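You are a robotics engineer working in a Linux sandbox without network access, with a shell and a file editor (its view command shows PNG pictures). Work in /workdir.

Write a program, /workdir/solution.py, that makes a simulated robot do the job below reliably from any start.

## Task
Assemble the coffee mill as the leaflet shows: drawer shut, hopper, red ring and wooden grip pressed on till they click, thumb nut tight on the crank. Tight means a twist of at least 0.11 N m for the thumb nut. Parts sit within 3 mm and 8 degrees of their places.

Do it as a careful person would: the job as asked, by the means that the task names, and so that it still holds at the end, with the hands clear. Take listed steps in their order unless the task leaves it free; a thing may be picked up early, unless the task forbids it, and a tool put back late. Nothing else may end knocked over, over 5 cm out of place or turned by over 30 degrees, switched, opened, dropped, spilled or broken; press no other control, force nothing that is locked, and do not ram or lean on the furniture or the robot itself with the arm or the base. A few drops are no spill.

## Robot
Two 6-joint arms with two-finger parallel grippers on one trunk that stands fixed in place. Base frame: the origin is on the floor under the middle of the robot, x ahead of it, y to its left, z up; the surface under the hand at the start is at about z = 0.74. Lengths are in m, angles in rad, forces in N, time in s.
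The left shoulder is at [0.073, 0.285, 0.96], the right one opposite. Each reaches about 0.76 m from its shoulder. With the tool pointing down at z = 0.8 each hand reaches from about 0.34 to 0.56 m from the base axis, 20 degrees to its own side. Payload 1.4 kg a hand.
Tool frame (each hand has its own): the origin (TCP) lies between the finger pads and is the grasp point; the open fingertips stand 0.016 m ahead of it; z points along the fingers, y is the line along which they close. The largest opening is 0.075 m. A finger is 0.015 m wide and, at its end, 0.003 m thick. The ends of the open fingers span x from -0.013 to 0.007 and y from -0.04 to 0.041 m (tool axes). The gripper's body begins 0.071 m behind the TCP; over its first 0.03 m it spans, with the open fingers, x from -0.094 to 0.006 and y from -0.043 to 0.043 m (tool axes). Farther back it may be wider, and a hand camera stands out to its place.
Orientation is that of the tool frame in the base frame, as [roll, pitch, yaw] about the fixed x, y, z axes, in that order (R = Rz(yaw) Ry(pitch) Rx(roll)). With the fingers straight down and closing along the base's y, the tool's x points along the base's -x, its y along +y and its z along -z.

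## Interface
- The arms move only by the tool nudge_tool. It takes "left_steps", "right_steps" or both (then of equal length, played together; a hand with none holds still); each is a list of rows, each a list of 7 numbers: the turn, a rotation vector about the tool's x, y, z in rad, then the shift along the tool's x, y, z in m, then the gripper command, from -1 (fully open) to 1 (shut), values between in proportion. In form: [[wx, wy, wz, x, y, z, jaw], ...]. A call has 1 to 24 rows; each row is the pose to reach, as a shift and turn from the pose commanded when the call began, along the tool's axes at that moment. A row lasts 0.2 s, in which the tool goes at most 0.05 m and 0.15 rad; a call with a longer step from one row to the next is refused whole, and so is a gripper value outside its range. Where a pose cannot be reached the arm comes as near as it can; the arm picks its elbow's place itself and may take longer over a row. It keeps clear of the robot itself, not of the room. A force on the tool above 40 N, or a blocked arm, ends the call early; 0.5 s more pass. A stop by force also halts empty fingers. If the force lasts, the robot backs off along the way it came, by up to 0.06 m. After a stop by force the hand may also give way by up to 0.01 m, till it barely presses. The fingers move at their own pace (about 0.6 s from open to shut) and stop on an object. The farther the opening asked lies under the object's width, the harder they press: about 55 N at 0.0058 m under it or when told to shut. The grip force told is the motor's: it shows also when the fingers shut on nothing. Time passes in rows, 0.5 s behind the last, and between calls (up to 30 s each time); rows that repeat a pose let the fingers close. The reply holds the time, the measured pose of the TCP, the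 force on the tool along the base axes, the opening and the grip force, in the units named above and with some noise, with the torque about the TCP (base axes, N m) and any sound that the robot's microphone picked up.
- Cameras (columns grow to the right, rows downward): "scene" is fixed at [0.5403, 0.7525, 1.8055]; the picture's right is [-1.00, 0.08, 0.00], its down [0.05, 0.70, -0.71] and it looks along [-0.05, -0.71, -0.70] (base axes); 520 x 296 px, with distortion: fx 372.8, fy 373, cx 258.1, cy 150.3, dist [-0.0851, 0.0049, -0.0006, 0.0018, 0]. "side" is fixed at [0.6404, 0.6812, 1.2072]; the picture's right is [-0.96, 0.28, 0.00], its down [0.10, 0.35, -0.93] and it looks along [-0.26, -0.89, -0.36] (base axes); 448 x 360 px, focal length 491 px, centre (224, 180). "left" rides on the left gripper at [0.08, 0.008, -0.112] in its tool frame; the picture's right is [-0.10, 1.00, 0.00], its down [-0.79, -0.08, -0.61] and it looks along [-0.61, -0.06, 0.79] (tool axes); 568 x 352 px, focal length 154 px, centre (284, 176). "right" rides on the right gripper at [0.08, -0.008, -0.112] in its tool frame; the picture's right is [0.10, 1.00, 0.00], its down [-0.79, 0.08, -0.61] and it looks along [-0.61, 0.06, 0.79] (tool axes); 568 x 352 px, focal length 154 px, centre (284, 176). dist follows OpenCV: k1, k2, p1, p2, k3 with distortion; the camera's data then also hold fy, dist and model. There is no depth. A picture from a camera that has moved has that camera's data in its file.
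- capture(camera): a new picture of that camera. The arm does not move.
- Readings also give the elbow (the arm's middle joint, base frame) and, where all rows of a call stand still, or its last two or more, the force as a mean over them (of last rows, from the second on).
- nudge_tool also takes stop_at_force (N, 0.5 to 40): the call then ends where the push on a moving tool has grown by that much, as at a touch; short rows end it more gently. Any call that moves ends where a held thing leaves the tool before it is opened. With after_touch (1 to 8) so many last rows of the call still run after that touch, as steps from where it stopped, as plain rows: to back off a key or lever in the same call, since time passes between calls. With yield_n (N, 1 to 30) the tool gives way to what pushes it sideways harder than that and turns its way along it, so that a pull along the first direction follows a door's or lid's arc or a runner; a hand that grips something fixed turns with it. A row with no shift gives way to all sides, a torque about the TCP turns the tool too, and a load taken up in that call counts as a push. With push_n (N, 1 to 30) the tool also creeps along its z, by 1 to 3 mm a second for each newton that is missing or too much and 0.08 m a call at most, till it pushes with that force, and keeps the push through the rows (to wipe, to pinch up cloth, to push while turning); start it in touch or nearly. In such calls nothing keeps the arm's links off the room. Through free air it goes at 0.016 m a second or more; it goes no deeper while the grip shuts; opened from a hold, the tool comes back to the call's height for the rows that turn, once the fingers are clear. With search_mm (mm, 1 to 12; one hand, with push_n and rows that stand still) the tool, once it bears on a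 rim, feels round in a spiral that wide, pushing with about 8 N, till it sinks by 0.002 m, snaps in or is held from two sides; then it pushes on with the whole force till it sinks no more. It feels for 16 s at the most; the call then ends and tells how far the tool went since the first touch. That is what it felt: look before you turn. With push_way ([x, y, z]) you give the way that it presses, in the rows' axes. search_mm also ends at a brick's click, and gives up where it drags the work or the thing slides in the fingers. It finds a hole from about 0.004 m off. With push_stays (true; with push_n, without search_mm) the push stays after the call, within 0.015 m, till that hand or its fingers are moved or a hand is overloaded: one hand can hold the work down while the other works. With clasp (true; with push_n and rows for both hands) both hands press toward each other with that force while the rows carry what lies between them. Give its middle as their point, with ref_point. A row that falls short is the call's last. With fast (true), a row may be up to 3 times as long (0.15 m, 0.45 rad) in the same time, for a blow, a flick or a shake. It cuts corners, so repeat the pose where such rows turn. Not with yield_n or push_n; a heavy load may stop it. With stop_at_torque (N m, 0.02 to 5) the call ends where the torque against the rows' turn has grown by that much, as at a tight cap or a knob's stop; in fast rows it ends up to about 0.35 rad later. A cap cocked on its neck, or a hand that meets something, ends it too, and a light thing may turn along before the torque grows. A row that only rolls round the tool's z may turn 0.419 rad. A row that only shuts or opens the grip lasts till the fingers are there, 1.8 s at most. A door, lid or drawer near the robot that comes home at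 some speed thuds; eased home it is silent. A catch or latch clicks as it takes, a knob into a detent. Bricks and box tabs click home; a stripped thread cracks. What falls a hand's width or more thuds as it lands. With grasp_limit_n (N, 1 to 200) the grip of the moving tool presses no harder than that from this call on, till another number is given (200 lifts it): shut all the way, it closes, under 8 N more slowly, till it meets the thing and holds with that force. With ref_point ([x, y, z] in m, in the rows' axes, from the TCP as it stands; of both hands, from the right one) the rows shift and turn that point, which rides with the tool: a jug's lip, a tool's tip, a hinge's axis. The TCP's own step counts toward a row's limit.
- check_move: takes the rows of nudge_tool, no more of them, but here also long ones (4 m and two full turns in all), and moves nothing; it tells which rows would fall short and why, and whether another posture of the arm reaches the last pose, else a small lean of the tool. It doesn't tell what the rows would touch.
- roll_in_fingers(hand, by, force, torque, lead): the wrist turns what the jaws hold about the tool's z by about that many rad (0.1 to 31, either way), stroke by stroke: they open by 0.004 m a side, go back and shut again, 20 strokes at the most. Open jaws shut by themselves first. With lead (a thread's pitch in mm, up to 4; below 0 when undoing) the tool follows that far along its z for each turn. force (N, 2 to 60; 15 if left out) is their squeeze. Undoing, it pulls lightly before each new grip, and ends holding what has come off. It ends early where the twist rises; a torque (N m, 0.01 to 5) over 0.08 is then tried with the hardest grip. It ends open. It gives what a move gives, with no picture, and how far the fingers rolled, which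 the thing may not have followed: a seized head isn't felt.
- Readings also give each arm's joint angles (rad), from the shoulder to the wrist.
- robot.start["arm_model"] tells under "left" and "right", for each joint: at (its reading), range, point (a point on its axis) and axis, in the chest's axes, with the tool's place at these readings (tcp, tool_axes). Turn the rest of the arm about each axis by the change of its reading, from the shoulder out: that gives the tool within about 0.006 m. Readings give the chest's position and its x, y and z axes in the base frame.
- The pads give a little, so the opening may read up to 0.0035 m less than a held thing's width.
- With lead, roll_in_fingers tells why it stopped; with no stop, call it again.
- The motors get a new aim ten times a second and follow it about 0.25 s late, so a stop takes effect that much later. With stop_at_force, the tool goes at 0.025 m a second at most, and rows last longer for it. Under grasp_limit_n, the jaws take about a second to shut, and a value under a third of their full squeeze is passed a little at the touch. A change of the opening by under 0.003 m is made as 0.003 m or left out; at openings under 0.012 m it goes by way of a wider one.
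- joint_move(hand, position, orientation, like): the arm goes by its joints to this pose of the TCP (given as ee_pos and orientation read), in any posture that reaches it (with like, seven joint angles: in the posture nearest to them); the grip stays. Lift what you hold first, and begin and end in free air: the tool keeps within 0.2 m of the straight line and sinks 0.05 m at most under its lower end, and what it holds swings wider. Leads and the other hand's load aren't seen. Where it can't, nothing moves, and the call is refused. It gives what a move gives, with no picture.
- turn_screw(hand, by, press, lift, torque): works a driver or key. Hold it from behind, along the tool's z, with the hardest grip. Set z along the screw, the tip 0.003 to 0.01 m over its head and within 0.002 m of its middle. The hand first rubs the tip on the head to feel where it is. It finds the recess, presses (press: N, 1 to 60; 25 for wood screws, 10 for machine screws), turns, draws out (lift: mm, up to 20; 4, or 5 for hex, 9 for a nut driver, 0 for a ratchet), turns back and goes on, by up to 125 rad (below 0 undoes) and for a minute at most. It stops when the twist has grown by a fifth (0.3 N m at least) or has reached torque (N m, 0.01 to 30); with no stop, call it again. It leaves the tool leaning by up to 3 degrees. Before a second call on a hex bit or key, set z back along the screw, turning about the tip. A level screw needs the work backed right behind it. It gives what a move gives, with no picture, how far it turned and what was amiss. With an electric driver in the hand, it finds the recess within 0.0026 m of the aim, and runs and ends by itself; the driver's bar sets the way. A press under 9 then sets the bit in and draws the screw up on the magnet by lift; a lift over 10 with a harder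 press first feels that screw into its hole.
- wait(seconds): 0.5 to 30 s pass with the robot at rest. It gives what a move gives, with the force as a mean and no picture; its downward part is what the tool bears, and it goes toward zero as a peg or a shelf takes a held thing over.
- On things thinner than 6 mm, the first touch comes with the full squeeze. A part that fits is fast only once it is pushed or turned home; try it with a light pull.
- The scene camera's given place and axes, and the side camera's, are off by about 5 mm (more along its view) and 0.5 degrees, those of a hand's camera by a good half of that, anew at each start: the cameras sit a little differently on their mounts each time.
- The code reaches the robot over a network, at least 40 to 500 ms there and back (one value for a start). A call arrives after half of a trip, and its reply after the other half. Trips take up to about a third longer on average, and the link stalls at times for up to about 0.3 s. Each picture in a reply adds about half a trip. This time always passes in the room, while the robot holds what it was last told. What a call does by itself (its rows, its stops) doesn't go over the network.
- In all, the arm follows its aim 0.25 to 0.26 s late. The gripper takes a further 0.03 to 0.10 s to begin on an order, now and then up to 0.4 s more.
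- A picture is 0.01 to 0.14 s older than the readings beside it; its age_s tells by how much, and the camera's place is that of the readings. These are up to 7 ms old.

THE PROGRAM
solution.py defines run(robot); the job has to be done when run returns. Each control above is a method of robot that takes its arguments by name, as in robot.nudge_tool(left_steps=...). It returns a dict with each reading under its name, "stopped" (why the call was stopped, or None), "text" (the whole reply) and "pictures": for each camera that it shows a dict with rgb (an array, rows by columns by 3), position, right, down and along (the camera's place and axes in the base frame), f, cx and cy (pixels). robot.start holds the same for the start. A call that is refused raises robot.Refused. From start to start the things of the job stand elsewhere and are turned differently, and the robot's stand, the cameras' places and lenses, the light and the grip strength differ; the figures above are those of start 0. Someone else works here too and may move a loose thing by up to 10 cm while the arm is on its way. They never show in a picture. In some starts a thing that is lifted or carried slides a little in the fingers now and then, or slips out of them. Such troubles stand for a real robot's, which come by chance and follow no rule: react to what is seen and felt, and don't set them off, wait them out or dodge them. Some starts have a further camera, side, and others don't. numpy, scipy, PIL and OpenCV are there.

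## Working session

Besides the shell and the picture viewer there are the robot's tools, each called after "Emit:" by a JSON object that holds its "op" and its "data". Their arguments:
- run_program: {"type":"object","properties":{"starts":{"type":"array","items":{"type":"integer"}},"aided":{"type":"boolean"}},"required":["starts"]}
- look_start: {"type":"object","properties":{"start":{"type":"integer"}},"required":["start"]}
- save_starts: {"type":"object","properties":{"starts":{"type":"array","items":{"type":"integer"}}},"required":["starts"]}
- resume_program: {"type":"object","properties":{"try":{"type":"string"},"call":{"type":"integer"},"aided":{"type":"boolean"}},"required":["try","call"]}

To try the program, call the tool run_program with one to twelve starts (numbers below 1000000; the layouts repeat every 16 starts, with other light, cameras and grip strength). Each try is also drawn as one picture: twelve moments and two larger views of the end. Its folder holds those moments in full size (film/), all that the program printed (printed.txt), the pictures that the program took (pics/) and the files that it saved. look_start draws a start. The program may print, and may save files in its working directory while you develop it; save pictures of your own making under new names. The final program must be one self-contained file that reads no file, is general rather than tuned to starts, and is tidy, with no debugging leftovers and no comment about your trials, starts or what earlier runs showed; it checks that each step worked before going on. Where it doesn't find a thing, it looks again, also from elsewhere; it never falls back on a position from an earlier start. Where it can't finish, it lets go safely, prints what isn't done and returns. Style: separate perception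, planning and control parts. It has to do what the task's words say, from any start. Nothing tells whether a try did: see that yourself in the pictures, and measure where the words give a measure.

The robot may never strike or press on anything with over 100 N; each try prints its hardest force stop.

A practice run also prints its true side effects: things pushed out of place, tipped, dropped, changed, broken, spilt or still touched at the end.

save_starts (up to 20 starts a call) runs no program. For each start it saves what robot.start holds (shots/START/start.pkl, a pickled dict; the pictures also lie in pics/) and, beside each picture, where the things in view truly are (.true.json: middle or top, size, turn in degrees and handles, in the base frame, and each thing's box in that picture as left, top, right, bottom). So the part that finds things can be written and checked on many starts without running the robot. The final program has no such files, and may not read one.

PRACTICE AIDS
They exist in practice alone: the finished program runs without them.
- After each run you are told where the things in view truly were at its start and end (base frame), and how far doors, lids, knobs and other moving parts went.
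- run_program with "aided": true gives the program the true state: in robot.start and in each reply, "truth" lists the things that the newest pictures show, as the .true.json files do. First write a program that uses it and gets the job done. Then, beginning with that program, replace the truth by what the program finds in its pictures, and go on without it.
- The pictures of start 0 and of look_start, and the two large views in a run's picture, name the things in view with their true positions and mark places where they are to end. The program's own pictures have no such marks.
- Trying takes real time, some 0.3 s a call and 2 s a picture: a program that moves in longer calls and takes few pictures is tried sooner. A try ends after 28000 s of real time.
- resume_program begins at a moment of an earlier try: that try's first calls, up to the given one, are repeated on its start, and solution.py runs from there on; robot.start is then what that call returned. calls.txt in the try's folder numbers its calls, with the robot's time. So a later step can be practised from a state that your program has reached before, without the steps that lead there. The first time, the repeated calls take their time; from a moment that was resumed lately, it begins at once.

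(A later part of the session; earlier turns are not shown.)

View /workdir/v/all_scene.png

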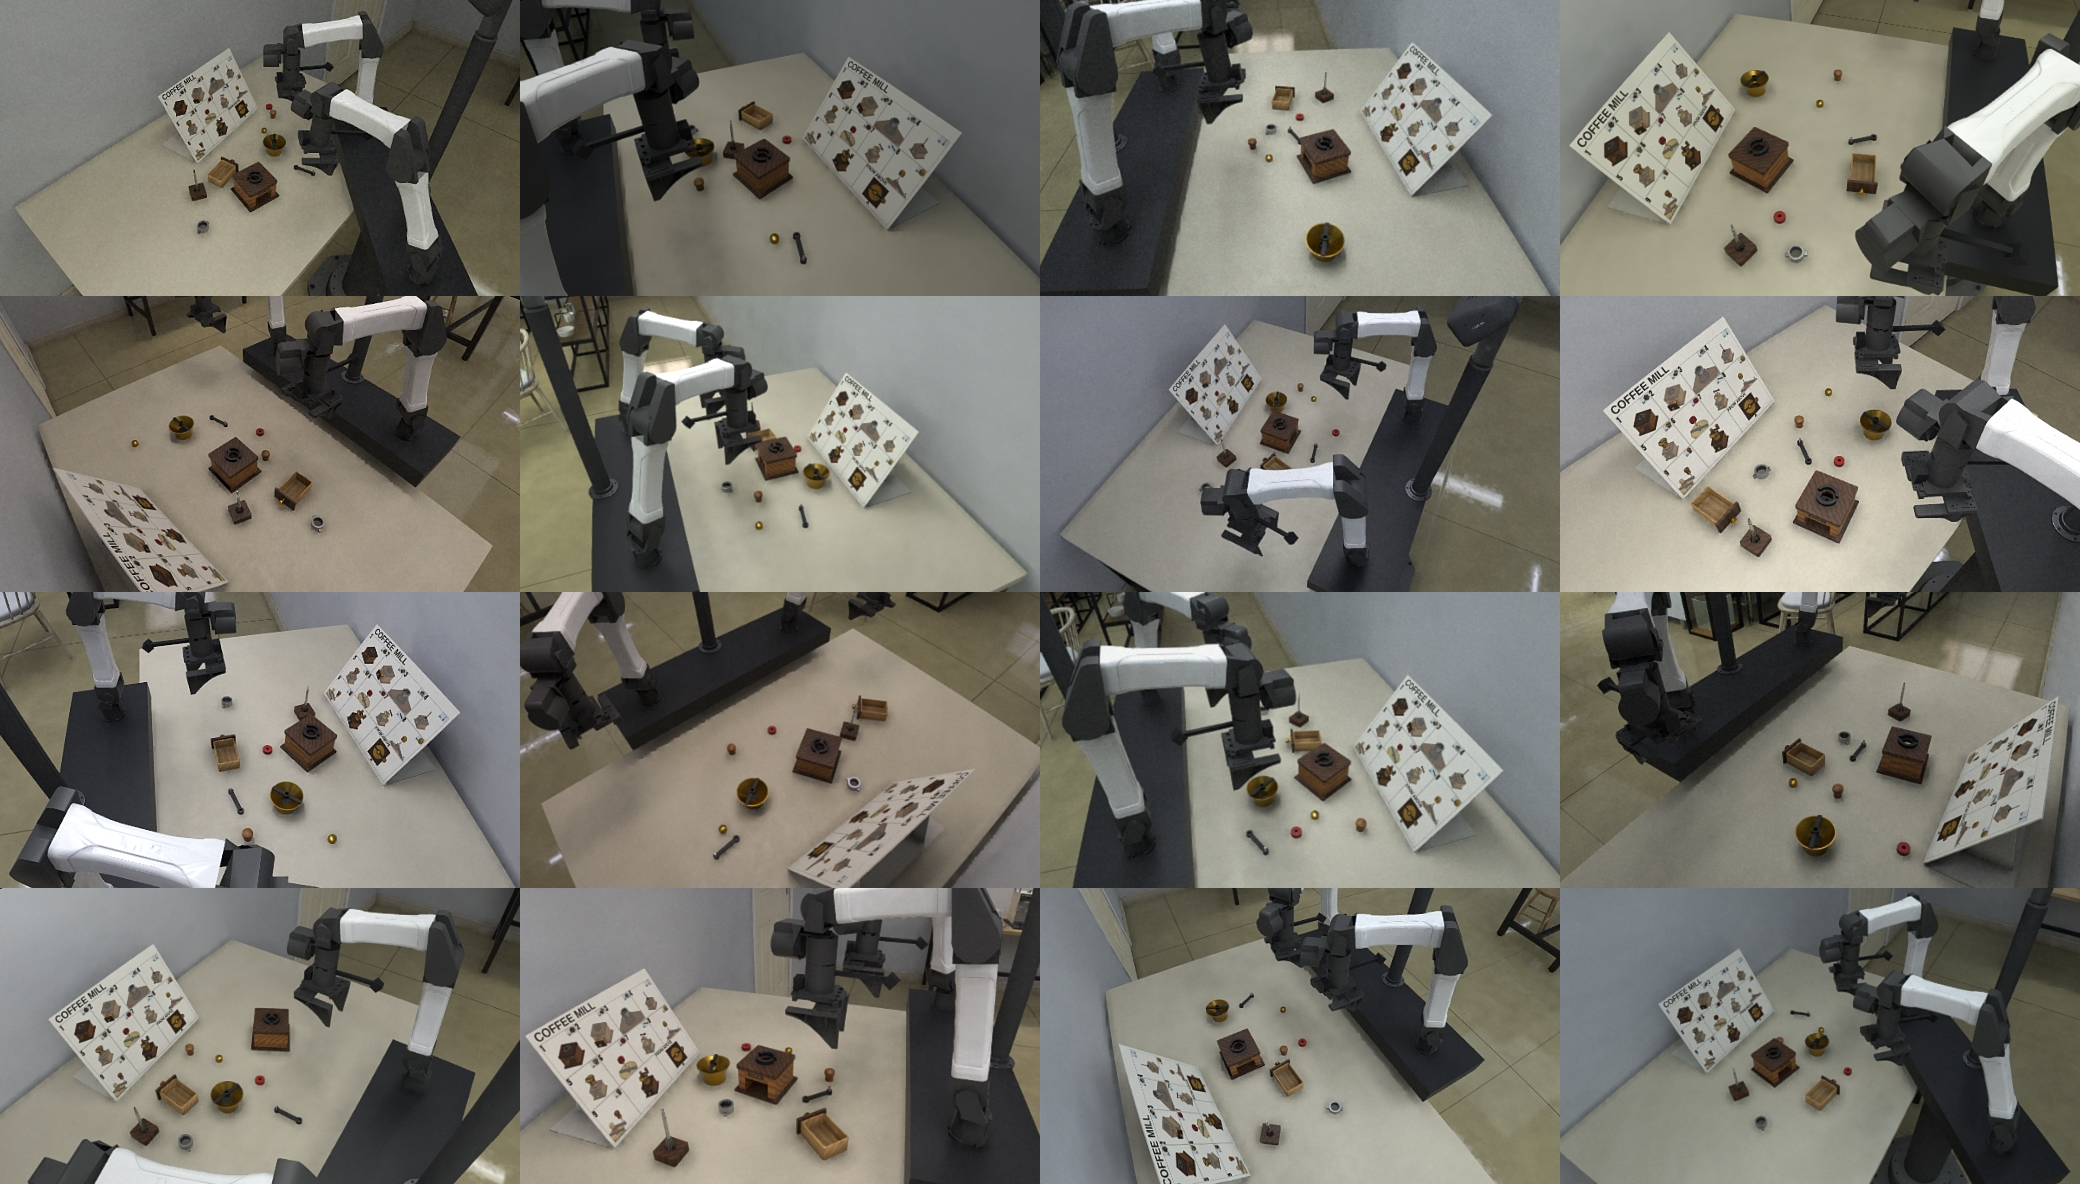

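View /workdir/v/all_side.png

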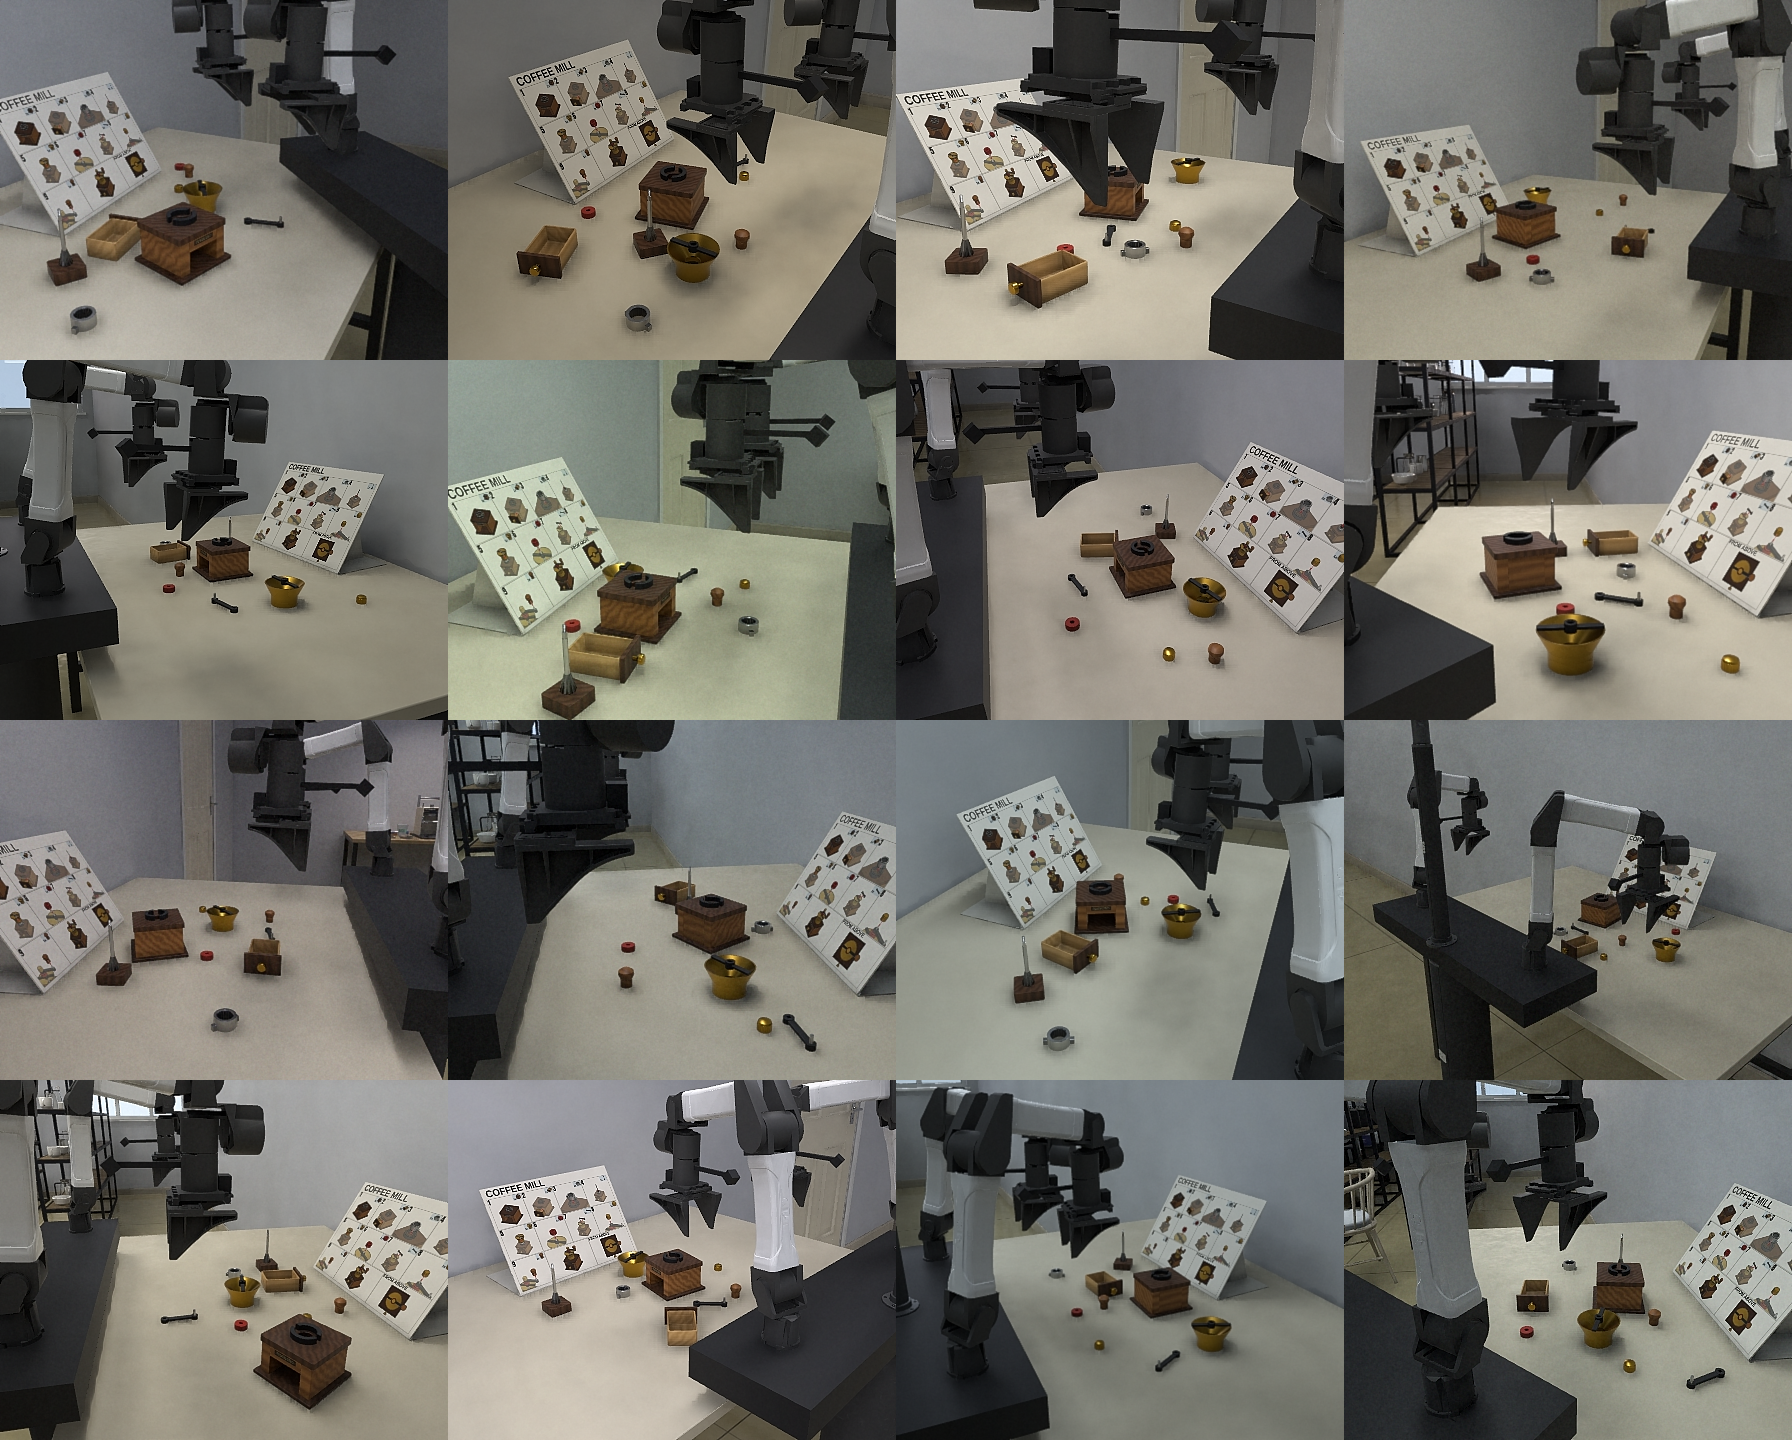

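```bash
cd /workdir; python3 -c "import torch" ; python3 -c "import mujoco"; python3 -c "import numba"; python3 -c "import matplotlib"; python3 -c "import sklearn"; which gcc g++ cc; python3 --version; free -g; df -h . | tail -1
cat > /tmp/k.py <<'E'
import pickle,numpy as np
from scipy.spatial.transform import Rotation as Rot
np.set_printoptions(precision=4,suppress=True)
for s in [0,3,9]:
  st=pickle.load(open(f'shots/{s}/start.pkl','rb'))
  for h in ['left','right']:
    m=st['arm_model'][h]
    at=np.array(m['at']);P=np.array(m['point']);A=np.array(m['axis'])
    q=np.array([0,0,0,np.pi/2,0,np.pi/2,0])
    T=np.eye(4)
    print(s,h)
    for i in range(7):
        if i==2: continue
        print('  ',i,T[:3,:3]@P[i]+T[:3,3],T[:3,:3]@A[i])
        R=Rot.from_rotvec(A[i]/np.linalg.norm(A[i])*(q[i]-at[i])).as_matrix()
        M=np.eye(4);M[:3,:3]=R;M[:3,3]=P[i]-R@P[i];T=T@M
    print('   tcp',T[:3,:3]@m['tcp']+T[:3,3],(T[:3,:3]@np.array(m['tool_axes']).T).T.ravel())
E
python3 /tmp/k.py
```

```text
Python 3.13.15
               total        used        free      shared  buff/cache   available
Mem:               3           0           3           0           0           3
Swap:              0           0           0
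/dev/vda        252G  1.4G   80G   2% /
0 left
   0 [ 0.06    0.3    -0.0409] [ 0.  0. -1.]
   1 [0.08 0.3  0.  ] [0.     1.0001 0.    ]
   3 [0.08   0.2999 0.264 ] [0.     1.0001 0.    ]
   4 [0.325  0.2999 0.324 ] [0.     1.0001 0.    ]
   5 [0.399  0.3    0.3634] [ 0.0001 -0.      0.9999]
   6 [0.4343 0.3    0.3239] [-1.      0.0001  0.0001]
   tcp [0.5654 0.3    0.28  ] [-0.0001  0.0001 -1.      0.0001  1.      0.0001  1.     -0.0001 -0.0001]
0 right
   0 [ 0.06   -0.3    -0.0409] [0. 0. 1.]
   1 [ 0.08   -0.2999  0.    ] [0. 1. 0.]
   3 [ 0.08  -0.3    0.264] [ 0.  1. -0.]
   4 [ 0.325 -0.3    0.324] [0. 1. 0.]
   5 [ 0.399  -0.3     0.3635] [-0.0001  0.     -1.    ]
   6 [ 0.4343 -0.3     0.324 ] [ 1.      0.     -0.0001]
   tcp [ 0.5653 -0.3     0.2799] [-0.0001 -0.0001 -1.      0.      1.     -0.      1.      0.     -0.0001]
3 left
   0 [ 0.06    0.3    -0.0409] [ 0.  0. -1.]
   1 [0.08 0.3  0.  ] [-0.0001  1.      0.    ]
   3 [0.08  0.3   0.264] [-0.0001  1.     -0.    ]
   4 [0.325 0.3   0.324] [-0.0001  1.     -0.    ]
   5 [0.399  0.3    0.3636] [0.0001 0.     1.    ]
   6 [0.4343 0.3    0.324 ] [-1.     -0.0002  0.0001]
   tcp [0.5653 0.3    0.28  ] [ 0.      0.     -1.     -0.0002  1.     -0.      1.      0.0002 -0.0001]
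3 right
   0 [ 0.06   -0.3    -0.0409] [0. 0. 1.]
   1 [ 0.08 -0.3   0.  ] [0.0001 1.     0.    ]
   3 [ 0.08  -0.3    0.264] [ 0.0001  1.     -0.    ]
   4 [ 0.325 -0.3    0.324] [ 0.0001  1.     -0.    ]
   5 [ 0.399  -0.3     0.3635] [ 0. -0. -1.]
   6 [ 0.4343 -0.3     0.324 ] [ 1.     -0.0001  0.    ]
   tcp [ 0.5653 -0.3001  0.28  ] [ 0.      0.     -1.0001  0.0001  1.     -0.      1.     -0.0001  0.    ]
9 left
   0 [ 0.06    0.3    -0.0409] [ 0.  0. -1.]
   1 [0.08 0.3  0.  ] [-0.  1.  0.]
   3 [0.08   0.2999 0.264 ] [-0.  1. -0.]
   4 [0.325 0.3   0.324] [-0.  1. -0.]
   5 [0.3991 0.3    0.3635] [0.0001 0.     1.    ]
   6 [0.4343 0.3    0.3239] [-1. -0.  0.]
   tcp [0.5654 0.3    0.28  ] [-0.0001 -0.0001 -1.     -0.      1.     -0.      1.      0.     -0.    ]
9 right
   0 [ 0.06   -0.3    -0.0409] [0. 0. 1.]
   1 [ 0.08 -0.3   0.  ] [-0.0001  1.      0.    ]
   3 [ 0.08  -0.3    0.264] [-0.0001  1.     -0.    ]
   4 [ 0.325 -0.3    0.324] [-0.0001  1.     -0.    ]
   5 [ 0.399  -0.3     0.3635] [-0.      0.0001 -1.    ]
   6 [ 0.4343 -0.3     0.3241] [ 1. -0.  0.]
   tcp [ 0.5653 -0.3     0.2801] [ 0.  0. -1.  0.  1.  0.  1. -0.  0.]Traceback (most recent call last):
  File "<string>", line 1, in <module>
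    import torch
ModuleNotFoundError: No module named 'torch'
Traceback (most recent call last):
  File "<string>", line 1, in <module>
    import numba
ModuleNotFoundError: No module named 'numba'
Traceback (most recent call last):
  File "<string>", line 1, in <module>
    import matplotlib
ModuleNotFoundError: No module named 'matplotlib'
Traceback (most recent call last):
  File "<string>", line 1, in <module>
    import sklearn
ModuleNotFoundError: No module named 'sklearn'
which: no gcc in (/usr/local/sbin:/usr/local/bin:/usr/sbin:/usr/bin:/sbin:/bin)
which: no g++ in (/usr/local/sbin:/usr/local/bin:/usr/sbin:/usr/bin:/sbin:/bin)
which: no cc in (/usr/local/sbin:/usr/local/bin:/usr/sbin:/usr/bin:/sbin:/bin)
```

Emit:
{"op": "look_start", "data": {"start": 13}}

```text
time: 0.0
left_ee_pos: [0.3252, 0.2236, 0.9949]
left_orientation: [-3.138, 0.005, -3.141]
left_wrist_force: [-0.3, 1.1, 0.2]
left_wrist_torque: [0.01, 0.01, 0.03]
left_grip_width: 0.075
left_grip_force: 0.1
left_joint angles: [0.241, 0.173, 0.0, 1.578, 1.386, 1.567, 0.241]
left_elbow: [0.1229, 0.284, 1.22]
right_ee_pos: [0.267, -0.0622, 0.9955]
right_orientation: [-3.14, 0.009, -3.136]
right_wrist_force: [0.2, -0.8, -0.1]
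right_wrist_torque: [0.01, 0.02, 0.03]
right_grip_width: 0.075
right_grip_force: 0.0
right_joint angles: [0.763, 0.283, 0.0, 1.44, 1.415, 1.578, 0.757]
right_elbow: [0.128, -0.2351, 1.2141]
chest position: [0.0, -0.0002, 0.9599]
chest axes: [[1.0, 0.0, 0.0], [0.0, 1.0, 0.0], [0.0, 0.0, 1.0]]
pictures: runs/002_start13/pics/000_scene.png, runs/002_start13/pics/000_right.png, runs/002_start13/pics/000_left.png, runs/002_start13/pics/000_side.png
```

```bash
cd /workdir; mkdir -p src exp; cat > src/kin.py <<'E'
import numpy as np
import cv2
from scipy.spatial.transform import Rotation

SIDE = {"left": -1.0, "right": 1.0}
SHOULDER_Z = 0.96
ARM_BASE = {"left": np.array([0.06, 0.3]), "right": np.array([0.06, -0.3])}
SHOULDER_OUT, UPPER, WRIST = 0.02, 0.264, 0.074
FORE, FORE_BEND = float(np.hypot(0.245, 0.06)), float(np.arctan2(0.06, 0.245))
WRIST_TO_TCP = np.array([0.044, 0.0, 0.1663])
TOOL_AT_ZERO = np.array([[0.0, 0, 1], [0, 1, 0], [-1, 0, 0]])
JOINT_RANGE = np.array([[-2.583, 3.019], [-1.536, 2.059], [0.035, 3.054],
                        [-1.536, 1.536], [0.035, 3.107], [-2.059, 2.059]])


def rot_x(a):
    c, s = np.cos(a), np.sin(a)
    return np.array([[1, 0, 0], [0, c, -s], [0, s, c]])


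def rot_y(a):
    c, s = np.cos(a), np.sin(a)
    return np.array([[c, 0, s], [0, 1, 0], [-s, 0, c]])


def rot_z(a):
    c, s = np.cos(a), np.sin(a)
    return np.array([[c, -s, 0], [s, c, 0], [0, 0, 1]])


def rot_exp(w):
    return cv2.Rodrigues(np.asarray(w, float))[0]


def rot_log(R):
    return Rotation.from_matrix(R).as_rotvec()


def pose(R=None, p=(0, 0, 0)):
    T = np.eye(4)
    if R is not None:
        T[:3, :3] = R
    T[:3, 3] = p
    return T


def inv(T):
    return pose(T[:3, :3].T, -T[:3, :3].T @ T[:3, 3])


def apply(T, pts):
    return np.asarray(pts) @ T[:3, :3].T + T[:3, 3]


def wrap(a, period=2 * np.pi):
    return (a + period / 2) % period - period / 2


def forward(hand, q):
    s = SIDE[hand]
    Rb = rot_z(s * q[0])
    p = np.array([*ARM_BASE[hand], SHOULDER_Z]) + Rb @ [SHOULDER_OUT, 0, 0]
    p = p + Rb @ rot_y(q[1]) @ [0, 0, UPPER]
    a = q[1] + q[2] - np.pi / 2
    p = p + Rb @ rot_y(a - FORE_BEND) @ [FORE, 0, 0]
    R = Rb @ rot_y(a + q[3])
    p = p + R @ [WRIST, 0, 0]
    R = R @ rot_z(-s * (q[4] - np.pi / 2)) @ rot_x(s * q[5]) @ TOOL_AT_ZERO
    return pose(R, p + R @ WRIST_TO_TCP)


def inverse(hand, T):
    """Joint angles for a tool pose, or None beyond the arm's length."""
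    s = SIDE[hand]
    w = T[:3, 3] - T[:3, :3] @ WRIST_TO_TCP - [*ARM_BASE[hand], SHOULDER_Z]
    az = np.arctan2(w[1], w[0])
    M = rot_z(-az) @ T[:3, :3] @ TOOL_AT_ZERO.T
    pitch = np.arctan2(-M[2, 0], M[0, 0])
    swing = np.arcsin(np.clip(M[1, 0], -1, 1))
    roll = np.arctan2(-M[1, 2], M[1, 1])
    r = np.hypot(w[0], w[1]) - SHOULDER_OUT - WRIST * np.cos(pitch)
    z = w[2] + WRIST * np.sin(pitch)
    c = (r * r + z * z - UPPER ** 2 - FORE ** 2) / (2 * UPPER * FORE)
    if abs(c) > 1:
        return None
    bend = np.arccos(c)
    q1 = np.arctan2(r, z) - np.arctan2(FORE * np.sin(bend), UPPER + FORE * np.cos(bend))
    q2 = bend + FORE_BEND
    return np.array([s * az, q1, q2, pitch - q1 - q2 + np.pi / 2, np.pi / 2 - s * swing, s * roll])


def tool_axes(heading, tilt):
    """Fingers leaning from straight down toward `heading`, jaws closing level."""
    return rot_z(heading) @ rot_y(np.pi / 2 - tilt) @ TOOL_AT_ZERO


def margin(hand, T):
    q = inverse(hand, T)
    if q is None:
        return -1.0
    return float(min((q - JOINT_RANGE[:, 0]).min(), (JOINT_RANGE[:, 1] - q).min(), q[2] - FORE_BEND - 0.1))
E
cat > exp/base.py <<'E'
import pickle
np.set_printoptions(precision=4, suppress=True, linewidth=200)
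LOG=[]
class Arm:
    def __init__(s, robot, hand):
        s.r=robot; s.h=hand; s.last=robot.start; s.cmd=s.meas(); s.jaw=-1
    def meas(s):
        return pose(Rotation.from_euler('xyz',s.last[s.h+'_orientation']).as_matrix(), s.last[s.h+'_ee_pos'])
    def q(s): return np.delete(s.last[s.h+'_joint angles'],2)
    def rows(s,Ts,**kw):
        for i in range(0,len(Ts),24):
            rows=[]
            for T in Ts[i:i+24]:
                D=inv(s.cmd)@T
                rows.append([float(x) for x in [*rot_log(D[:3,:3]),*D[:3,3],s.jaw]])
            s.last=s.r.nudge_tool(**{s.h+'_steps':rows},**kw)
            s.cmd=T
            LOG.append(dict(kind='nudge',hand=s.h,cmd=T,r={k:v for k,v in s.last.items()}))
            if s.last['stopped']: print('STOPPED',s.last['stopped']); return False
        return True
    def line(s,A,B,v=0.04,w=0.14):
        D=inv(A)@B; wv=rot_log(D[:3,:3])
        n=max(1,int(np.ceil(max(np.linalg.norm(D[:3,3])/v,np.linalg.norm(wv)/w))))
        return [A@pose(rot_exp(wv*i/n),D[:3,3]*i/n) for i in range(1,n+1)]
    def go(s,*Ts,v=0.04,w=0.14,**kw):
        out=[];A=s.cmd
        for T in Ts: out+=s.line(A,T,v,w);A=T
        return s.rows(out,**kw)
    def err(s,tag=''):
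        M=s.meas(); qc=inverse(s.h,s.cmd)
        print(tag,'t',s.last['time'],'dp',(M[:3,3]-s.cmd[:3,3])*1000,'dw',np.degrees(rot_log(M[:3,:3]@s.cmd[:3,:3].T)).round(2),'dq',None if qc is None else (inverse(s.h,M)-qc)*1000,'F',s.last[s.h+'_wrist_force'],s.last[s.h+'_wrist_torque'])
    def cap(s,cam=None,tag=''):
        r=s.r.capture(camera=cam or s.h); LOG.append(dict(kind='cap',hand=s.h,tag=tag,cmd=s.cmd,r=dict(r))); s.last=r; return r
def save():
    pickle.dump(LOG,open('log.pkl','wb'))
CAMP={'left':np.array([.08,.008,-.112]),'right':np.array([.08,-.008,-.112])}
def view(hand,target,heading,tilt,dist,off=0.3):
    R=tool_axes(heading,tilt)
    d=R@[-np.sin(off),0,np.cos(off)]
    return pose(R,np.array(target)-d*dist-R@CAMP[hand])
def az(hand,p): 
    d=np.array(p[:2])-ARM_BASE[hand]; return np.arctan2(d[1],d[0])
rad=np.radians
E
cat > exp/e1.py <<'E'
def run(robot):
    a=Arm(robot,'right')
    tr={t['name']:t for t in robot.start['truth']} if isinstance(robot.start['truth'],list) else robot.start['truth']
    print(robot.start['truth'])
    a.go(a.cmd); a.err('zero'); print(a.last['text']); print(a.last.keys(), list(a.last['pictures']))
    c=np.array([0.648,-0.492,0.873]); hd=rad(-38)
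    f=np.array([np.cos(hd),np.sin(hd),0]); l=np.array([-np.sin(hd),np.cos(hd),0])
    up=f*0.5+np.array([0,0,.866])
    for v in [0.08,-0.01,-0.1]:
      for u in ([0.155,0.05,-0.05,-0.155] if v!=-0.01 else [-0.155,-0.05,0.05,0.155]):
        T=view('right',c-f*0.02+l*u+up*v,hd,rad(55),0.175,0.1)
        print(margin('right',T),T[:3,3])
        a.go(T); a.err(); a.cap()
    save()
E
cat > mk.sh <<'E'
cat src/kin.py exp/base.py exp/$1.py > solution.py
E
sh mk.sh e1; python3 -c "
exec(open('solution.py').read())
st=pickle.load(open('shots/0/start.pkl','rb'))
for h in SIDE:
    q=np.delete(st[h+'_joint angles'],2);T=forward(h,q);print(T,st[h+'_ee_pos'],inverse(h,T),q)
c=np.array([0.648,-0.492,0.873]); hd=rad(-38)
f=np.array([np.cos(hd),np.sin(hd),0]); l=np.array([-np.sin(hd),np.cos(hd),0])
up=f*0.5+np.array([0,0,.866])
for v in [0.08,-0.01,-0.1]:
      for u in [0.155,0.05,-0.05,-0.155]:
        T=view('right',c-f*0.02+l*u+up*v,hd,rad(55),0.175,0.1)
        print(margin('right',T),T[:3,3],apply(T,CAMP['right']))
"
```

```text
[[-1.      0.004   0.0035  0.2729]
 [ 0.004   1.     -0.007  -0.0054]
 [-0.0035 -0.007  -1.      0.9967]
 [ 0.      0.      0.      1.    ]] [0.2729, -0.0053, 0.9968] [0.871 0.513 1.11  1.511 1.569 0.867] [0.871 0.513 1.11  1.511 1.569 0.867]
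[[-0.9999 -0.012   0.0054  0.3008]
 [-0.012   0.9999  0.0083 -0.3271]
 [-0.0055  0.0082 -1.      0.9947]
 [ 0.      0.      0.      1.    ]] [0.3013, -0.3272, 0.9949] [-0.098  0.049  1.716  1.372  1.562 -0.11 ] [-0.098  0.049  1.716  1.372  1.562 -0.11 ]
-1.0 [ 0.7523 -0.3666  1.0291] [ 0.6389 -0.2882  1.0278]
-1.0 [ 0.6876 -0.4494  1.0291] [ 0.5742 -0.3709  1.0278]
0.5335361486284738 [ 0.6261 -0.5282  1.0291] [ 0.5127 -0.4497  1.0278]
0.7753014756035942 [ 0.5614 -0.6109  1.0291] [ 0.448  -0.5325  1.0278]
-1.0 [ 0.7168 -0.3389  0.9512] [ 0.6034 -0.2605  0.9499]
0.8191816293678814 [ 0.6522 -0.4217  0.9512] [ 0.5388 -0.3432  0.9499]
1.153889942701885 [ 0.5906 -0.5005  0.9512] [ 0.4772 -0.422   0.9499]
1.3205527194157671 [ 0.526  -0.5832  0.9512] [ 0.4126 -0.5048  0.9499]
0.7162886969955177 [ 0.6814 -0.3112  0.8733] [ 0.568  -0.2328  0.872 ]
1.048744166893934 [ 0.6167 -0.3939  0.8733] [ 0.5033 -0.3155  0.872 ]
1.180730459714403 [ 0.5551 -0.4727  0.8733] [ 0.4418 -0.3943  0.872 ]
1.0212335550954688 [ 0.4905 -0.5555  0.8733] [ 0.3771 -0.4771  0.872 ]
```

```bash
cd /workdir; cat > exp/e1.py <<'E'
def run(robot):
    a=Arm(robot,'right')
    print(robot.start['truth'])
    a.go(a.cmd); a.err('zero'); print(a.last['text']); print(a.last.keys(), list(a.last['pictures']))
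    c=np.array([0.648,-0.492,0.873]); hd=rad(-38)
    f=np.array([np.cos(hd),np.sin(hd),0]); l=np.array([-np.sin(hd),np.cos(hd),0])
    up=f*0.46+np.array([0,0,.89])
    for v in [0.08,-0.01,-0.09]:
      for u in ([0.155,0.05,-0.05,-0.155] if v!=-0.01 else [-0.155,-0.05,0.05,0.155]):
        p=c-f*0.029+l*u+up*v
        T=view('right',p,0.5*(hd+az('right',p)),rad(60),0.18,0.15)
        print(margin('right',T),T[:3,3])
        a.go(T); a.err(); a.cap()
    save()
E
sh mk.sh e1
```

```text
(no output)
```

Emit:
{"op": "run_program", "data": {"starts": [0], "aided": true}}

```text
start 0: the program ran to its end; ended at 19 s after 25 calls; force stops 0; side effects: none; picture: runs/003_start0/film.png
truly, at the start (base frame, m): mill box middle [0.486, -0.109, 0.788], turned -149.0 degrees; grounds drawer middle [0.597, -0.206, 0.762], turned -35.0 degrees; ring burr middle [0.668, 0.031, 0.75], turned -127.0 degrees; burr shaft middle [0.693, -0.119, 0.807], turned -164.0 degrees; crank middle [0.291, -0.205, 0.752], turned 149.0 degrees; bean hopper middle [0.396, -0.322, 0.77], turned -96.0 degrees; grind ring middle [0.39, -0.604, 0.747], turned -175.0 degrees; thumb nut middle [0.426, -0.441, 0.749], turned 17.0 degrees; wooden grip middle [0.379, -0.536, 0.758], turned -66.0 degrees; leaflet middle [0.648, -0.492, 0.873], turned -128.0 degrees
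truly, at the end (base frame, m): mill box middle [0.486, -0.109, 0.788], turned -149.0 degrees; grounds drawer middle [0.597, -0.206, 0.762], turned -35.0 degrees; ring burr middle [0.668, 0.031, 0.75], turned -127.0 degrees; burr shaft middle [0.693, -0.119, 0.807], turned -164.0 degrees; crank middle [0.291, -0.205, 0.752], turned 149.0 degrees; bean hopper middle [0.396, -0.322, 0.77], turned -96.0 degrees; grind ring middle [0.39, -0.604, 0.747], turned -175.0 degrees; thumb nut middle [0.426, -0.441, 0.749], turned 17.0 degrees; wooden grip middle [0.379, -0.536, 0.758], turned -66.0 degrees; leaflet middle [0.648, -0.492, 0.873], turned -128.0 degrees
width', 'right_grip_force', 'right_joint angles', 'right_elbow', "right joints allow a turn about the tool's z of", 'chest position', 'chest axes', 'truth', 'pictures']) []
-1.0 [ 0.7242 -0.3557  1.0232]
 t 3.6 dp [-3.4391 -2.9554  8.2237] dw [ 0.08 -0.82  0.44] dq None F [-2.3, -0.4, -1.3] [-0.04, -0.07, 0.03]
0.7448466457365558 [ 0.661  -0.4368  1.0232]
 t 5.1 dp [ -5.6682   0.3734 -17.7763] dw [0.71 2.91 0.05] dq [-2.2703 12.5948 12.6554 27.2902 -4.5725  1.4672] F [6.9, -0.8, 0.4] [0.02, 0.01, -0.01]
1.0147880860355332 [ 0.601  -0.5138  1.0232]
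 t 6.5 dp [-3.5181  0.734  -6.7763] dw [0.53 1.3  0.05] dq [-1.5748  1.8835  6.376  16.109  -2.7357 -0.1741] F [4.9, -1.7, 0.6] [0.06, -0.01, -0.02]
1.145246211844476 [ 0.5384 -0.5947  1.0232]
 t 7.8 dp [-3.4772  0.9388 -5.4763] dw [ 0.59  1.28 -0.22] dq [-0.4495  2.3237  0.7184 21.4023  4.2003 -0.3472] F [3.2, -2.1, 0.6] [0.04, 0.04, -0.04]
1.1373440681781715 [ 0.5057 -0.5693  0.9431]
 t 9.2 dp [-5.4681 -2.9775 -3.6763] dw [ 0.46  1.09 -0.31] dq [-10.9014   0.2933  -0.5786  20.3883  -3.3467  -5.1035] F [1.9, -1.9, 0.1] [0.07, 0.07, 0.03]
1.2533696709746291 [ 0.5682 -0.4886  0.9431]
 t 10.5 dp [-6.3822 -1.7403  3.7237] dw [-0.14 -0.04  0.16] dq [ -8.8306 -25.4534  22.4894   0.1558  -9.0091  -7.8955] F [-3.8, 1.4, -0.6] [-0.06, -0.07, 0.05]
1.242330887297344 [ 0.6281 -0.4116  0.9431]
 t 11.8 dp [-6.4621 -1.1824  4.0237] dw [-0.04  0.03  0.18] dq [ -5.0382 -28.2987  27.7466  -0.3443  -6.69    -5.0491] F [-4.2, 0.8, 0.6] [-0.05, -0.05, 0.03]
0.859334884747662 [ 0.6913 -0.3307  0.9431]
 t 13.2 dp [-7.1055 -2.3214  5.5237] dw [-0.09 -0.26  0.27] dq [ -4.8505 -40.2673  51.721  -18.2221  -7.2739  -6.8253] F [-5.7, -0.4, -0.8] [-0.02, -0.03, 0.05]
1.1738084080021838 [ 0.662  -0.3084  0.8719]
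 t 14.5 dp [-6.2095 -2.3585 -4.5763] dw [0.08 1.14 0.4 ] dq [ -6.2708 -10.1938  23.6949   4.4259 -12.6254  -5.2334] F [2.2, -0.6, -0.6] [-0.05, 0.06, 0.01]
1.1814037153736978 [ 0.5988 -0.3893  0.8719]
 t 16.0 dp [-5.086   1.0973 -6.3763] dw [ 0.08  1.29 -0.15] dq [ 2.3531  1.22    9.6363 12.4202  4.5115  2.2478] F [2.8, -0.1, -1.0] [0.02, 0.02, 0.0]
0.9693334662494411 [ 0.539  -0.4661  0.8719]
 t 17.4 dp [-5.5703  0.5224 -4.8763] dw [0.56 1.53 0.05] dq [-3.6228 -3.522   4.0613 27.7974 -4.9605 -0.6521] F [2.5, -1.0, -1.5] [0.05, 0.03, -0.03]
0.8519368072491513 [ 0.4766 -0.5467  0.8719]
 t 18.9 dp [-6.482  -0.3597 -4.0763] dw [ 0.53  1.32 -0.1 ] dq [-8.0214 -5.5197  6.4337 23.1767 -3.7534 -5.9552] F [3.3, -1.2, -2.1] [0.06, 0.04, 0.0]
```

```bash
cd /workdir; ls runs/003_start0 runs/003_start0/*/ | head -60; sed -n 2,32p runs/003_start0/printed.txt; head -5 runs/003_start0/calls.txt | cut -c1-300
```

```text
runs/003_start0:
calls.txt
film
film.png
log.pkl
pics
printed.txt
solution.py

runs/003_start0/film/:
00_0s.png
01_0s.png
02_5s.png
03_5s.png
04_5s.png
05_11s.png
06_11s.png
07_16s.png
08_16s.png
09_16s.png
10_19s.png
11_19s.png

runs/003_start0/pics/:
000_left.json
000_left.png
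000_right.json
000_right.png
000_scene.json
000_scene.png
000_side.json
000_side.png
003_right.json
003_right.png
006_right.json
006_right.png
008_right.json
008_right.png
010_right.json
010_right.png
012_right.json
012_right.png
015_right.json
015_right.png
017_right.json
017_right.png
019_right.json
019_right.png
021_right.json
021_right.png
024_right.json
024_right.png
026_right.json
026_right.png
028_right.json
028_right.png
zero t 0.8 dp [0.1 0.2 0. ] dw [0. 0. 0.] dq [ 0.7311  0.3032 -0.319   0.0104  0.0046  0.7311] F [-0.6, 0.8, 0.6] [-0.01, -0.04, 0.02]
time: 0.8
left_ee_pos: [0.273, -0.0053, 0.9969]
left_orientation: [-3.135, 0.003, 3.138]
left_wrist_force: [-1.1, 0.2, -0.8]
left_mean force: [0.01, 0.17, -0.16]
left_wrist_torque: [0.02, 0.01, 0.0]
left_grip_width: 0.0749
left_grip_force: 0.1
left_joint angles: [0.871, 0.513, 0.0, 1.11, 1.511, 1.569, 0.867]
left_elbow: [0.156, 0.1859, 1.19]
right_ee_pos: [0.3014, -0.327, 0.9949]
right_orientation: [3.135, 0.007, -3.129]
right_wrist_force: [-0.6, 0.8, 0.6]
right_mean force: [-0.02, -0.29, 0.25]
right_wrist_torque: [-0.01, -0.04, 0.02]
right_grip_width: 0.0749
right_grip_force: 0.2
right_joint angles: [-0.098, 0.049, 0.0, 1.714, 1.372, 1.562, -0.11]
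right_elbow: [0.093, -0.303, 1.2241]
right joints allow a turn about the tool's z of: [2.269, -2.094]
chest position: [-0.0, -0.0002, 0.9601]
chest axes: [[1.0, 0.0, 0.0], [0.0, 1.0, 0.0], [0.0, 0.0, 1.0]]
dict_keys(['stopped', 'text', 'time', 'left_ee_pos', 'left_orientation', 'left_wrist_force', 'left_mean force', 'left_wrist_torque', 'left_grip_width', 'left_grip_force', 'left_joint angles', 'left_elbow', 'right_ee_pos', 'right_orientation', 'right_wrist_force', 'right_mean force', 'right_wrist_torque', 'right_grip_width', 'right_grip_force', 'right_joint angles', 'right_elbow', "right joints allow a turn about the tool's z of", 'chest position', 'chest axes', 'truth', 'pictures']) []
-1.0 [ 0.7242 -0.3557  1.0232]
 t 3.6 dp [-3.4391 -2.9554  8.2237] dw [ 0.08 -0.82  0.44] dq None F [-2.3, -0.4, -1.3] [-0.04, -0.07, 0.03]
0.7448466457365558 [ 0.661  -0.4368  1.0232]
 t 5.1 dp [ -5.6682   0.3734 -17.7763] dw [0.71 2.91 0.05] dq [-2.2703 12.5948 12.6554 27.2902 -4.5725  1.4672] F [6.9, -0.8, 0.4] [0.02, 0.01, -0.01]
1.0147880860355332 [ 0.601  -0.5138  1.0232]
 t 6.5 dp [-3.5181  0.734  -6.7763] dw [0.53 1.3  0.05] dq [-1.5748  1.8835  6.376  16.109  -2.7357 -0.1741] F [4.9, -1.7, 0.6] [0.06, -0.01, -0.02]
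1.145246211844476 [ 0.5384 -0.5947  1.0232]
1 0.8 s nudge_tool
2 3.6 s nudge_tool
3 3.7 s capture
4 5.1 s nudge_tool
5 5.2 s capture
```

```bash
cd /workdir; cat > mont.py <<'E'
import sys,cv2,numpy as np,glob
def mont(ims,out,cols,scale=1,crop=None,labels=None,gamma=1.0):
    o=[]
    for k,i in enumerate(ims):
        if isinstance(i,str): i=cv2.imread(i)
        if crop: i=i[crop[1]:crop[3],crop[0]:crop[2]]
        if gamma!=1: i=(255*(i/255.)**gamma).astype(np.uint8)
        i=cv2.resize(i,None,fx=scale,fy=scale,interpolation=cv2.INTER_CUBIC)
        if labels: cv2.putText(i,str(labels[k]),(3,14),0,0.45,(255,0,255),1)
        o.append(i)
    H=max(i.shape[0] for i in o);W=max(i.shape[1] for i in o)
    o=[cv2.copyMakeBorder(i,0,H-i.shape[0],0,W-i.shape[1],0) for i in o]
    while len(o)%cols: o.append(o[0]*0)
    cv2.imwrite(out,np.vstack([np.hstack(o[i:i+cols]) for i in range(0,len(o),cols)]))
E
python3 -c "
from mont import *
f=sorted(glob.glob('runs/003_start0/pics/*right.png'))[1:]
mont(f,'v/a.png',3)
"; ls -la --time-style=full-iso runs/003_start0 solution.py
```

```text
-rw-r--r-- 1 agent agent 5851 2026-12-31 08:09:41.512601677 +0000 solution.py

runs/003_start0:
total 7980
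drwxr-xr-x 4 agent agent    4096 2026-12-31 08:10:22.551945495 +0000 .
drwxr-xr-x 4 agent agent    4096 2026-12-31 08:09:59.539944524 +0000 ..
-rw-r--r-- 1 agent agent     469 1970-01-01 00:00:00.000000000 +0000 calls.txt
drwxr-xr-x 2 agent agent    4096 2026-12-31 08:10:22.543945494 +0000 film
-rw-r--r-- 1 agent agent  860598 1970-01-01 00:00:00.000000000 +0000 film.png
-rw-r--r-- 1 agent agent 7268146 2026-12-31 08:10:18.211945312 +0000 log.pkl
drwxr-xr-x 2 agent agent    4096 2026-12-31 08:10:18.198213397 +0000 pics
-rw-r--r-- 1 agent agent    5236 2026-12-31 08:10:17.804176645 +0000 printed.txt
-rw-r--r-- 1 agent agent    5851 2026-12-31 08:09:59.545330665 +0000 solution.py
```

View /workdir/v/a.png

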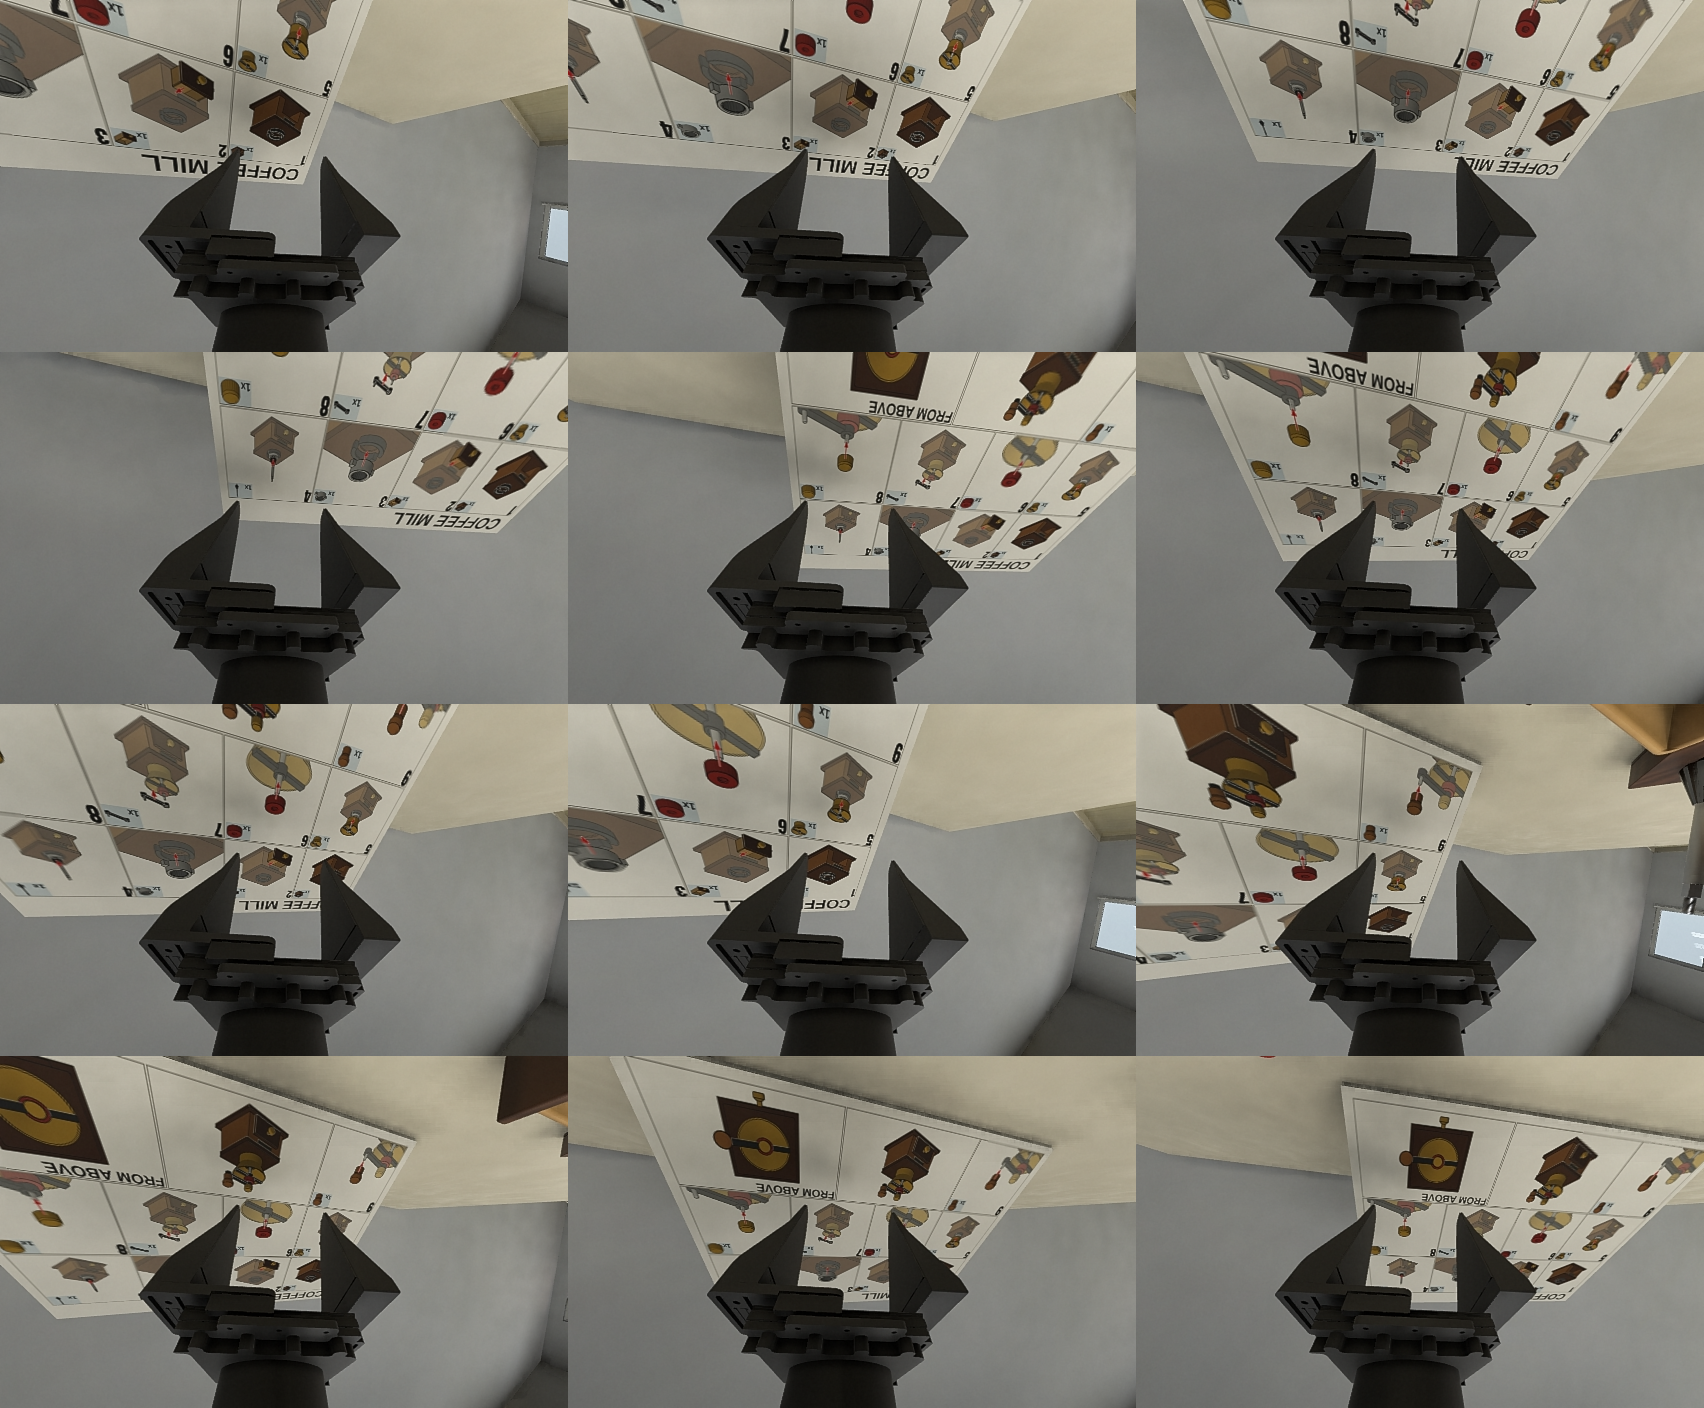

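```bash
cd /workdir; cat > /tmp/r.py <<'E'
import pickle,numpy as np,cv2,sys
sys.path.insert(0,'.')
from mont import mont
L=[l for l in pickle.load(open('runs/003_start0/log.pkl','rb')) if l['kind']=='cap']
c=np.array([0.648,-0.492,0.873]); hd=np.radians(-38)
f=np.array([np.cos(hd),np.sin(hd),0]); l=np.array([-np.sin(hd),np.cos(hd),0])
up=f*0.46+np.array([0,0,.89]);c=c-f*.029
def rect(k,u0,v0,s=0.065):
    p=L[k]['r']['pictures']['right']
    g=np.linspace(s,-s,480)
    U,V=np.meshgrid(u0+g,v0+g)
    P=c+U[...,None]*l+V[...,None]*up-p['position']
    z=P@p['along'];x=P@p['right']/z*p['f']+p['cx'];y=P@p['down']/z*p['f']+p['cy']
    return cv2.remap(p['rgb'][...,::-1],x.astype('f4'),y.astype('f4'),cv2.INTER_CUBIC)
mont([rect(0,.05,.07),rect(1,-.05,.07),rect(2,-.15,.07),rect(7,.15,-.01),rect(7,.05,-.01),rect(6,-.05,-.01),rect(5,-.15,-.01),rect(8,.15,-.1),rect(8,.03,-.1),rect(10,-.13,-.1)],'v/a.png',4,gamma=0.75)
E
python3 /tmp/r.py
```

```text
(no output)
```

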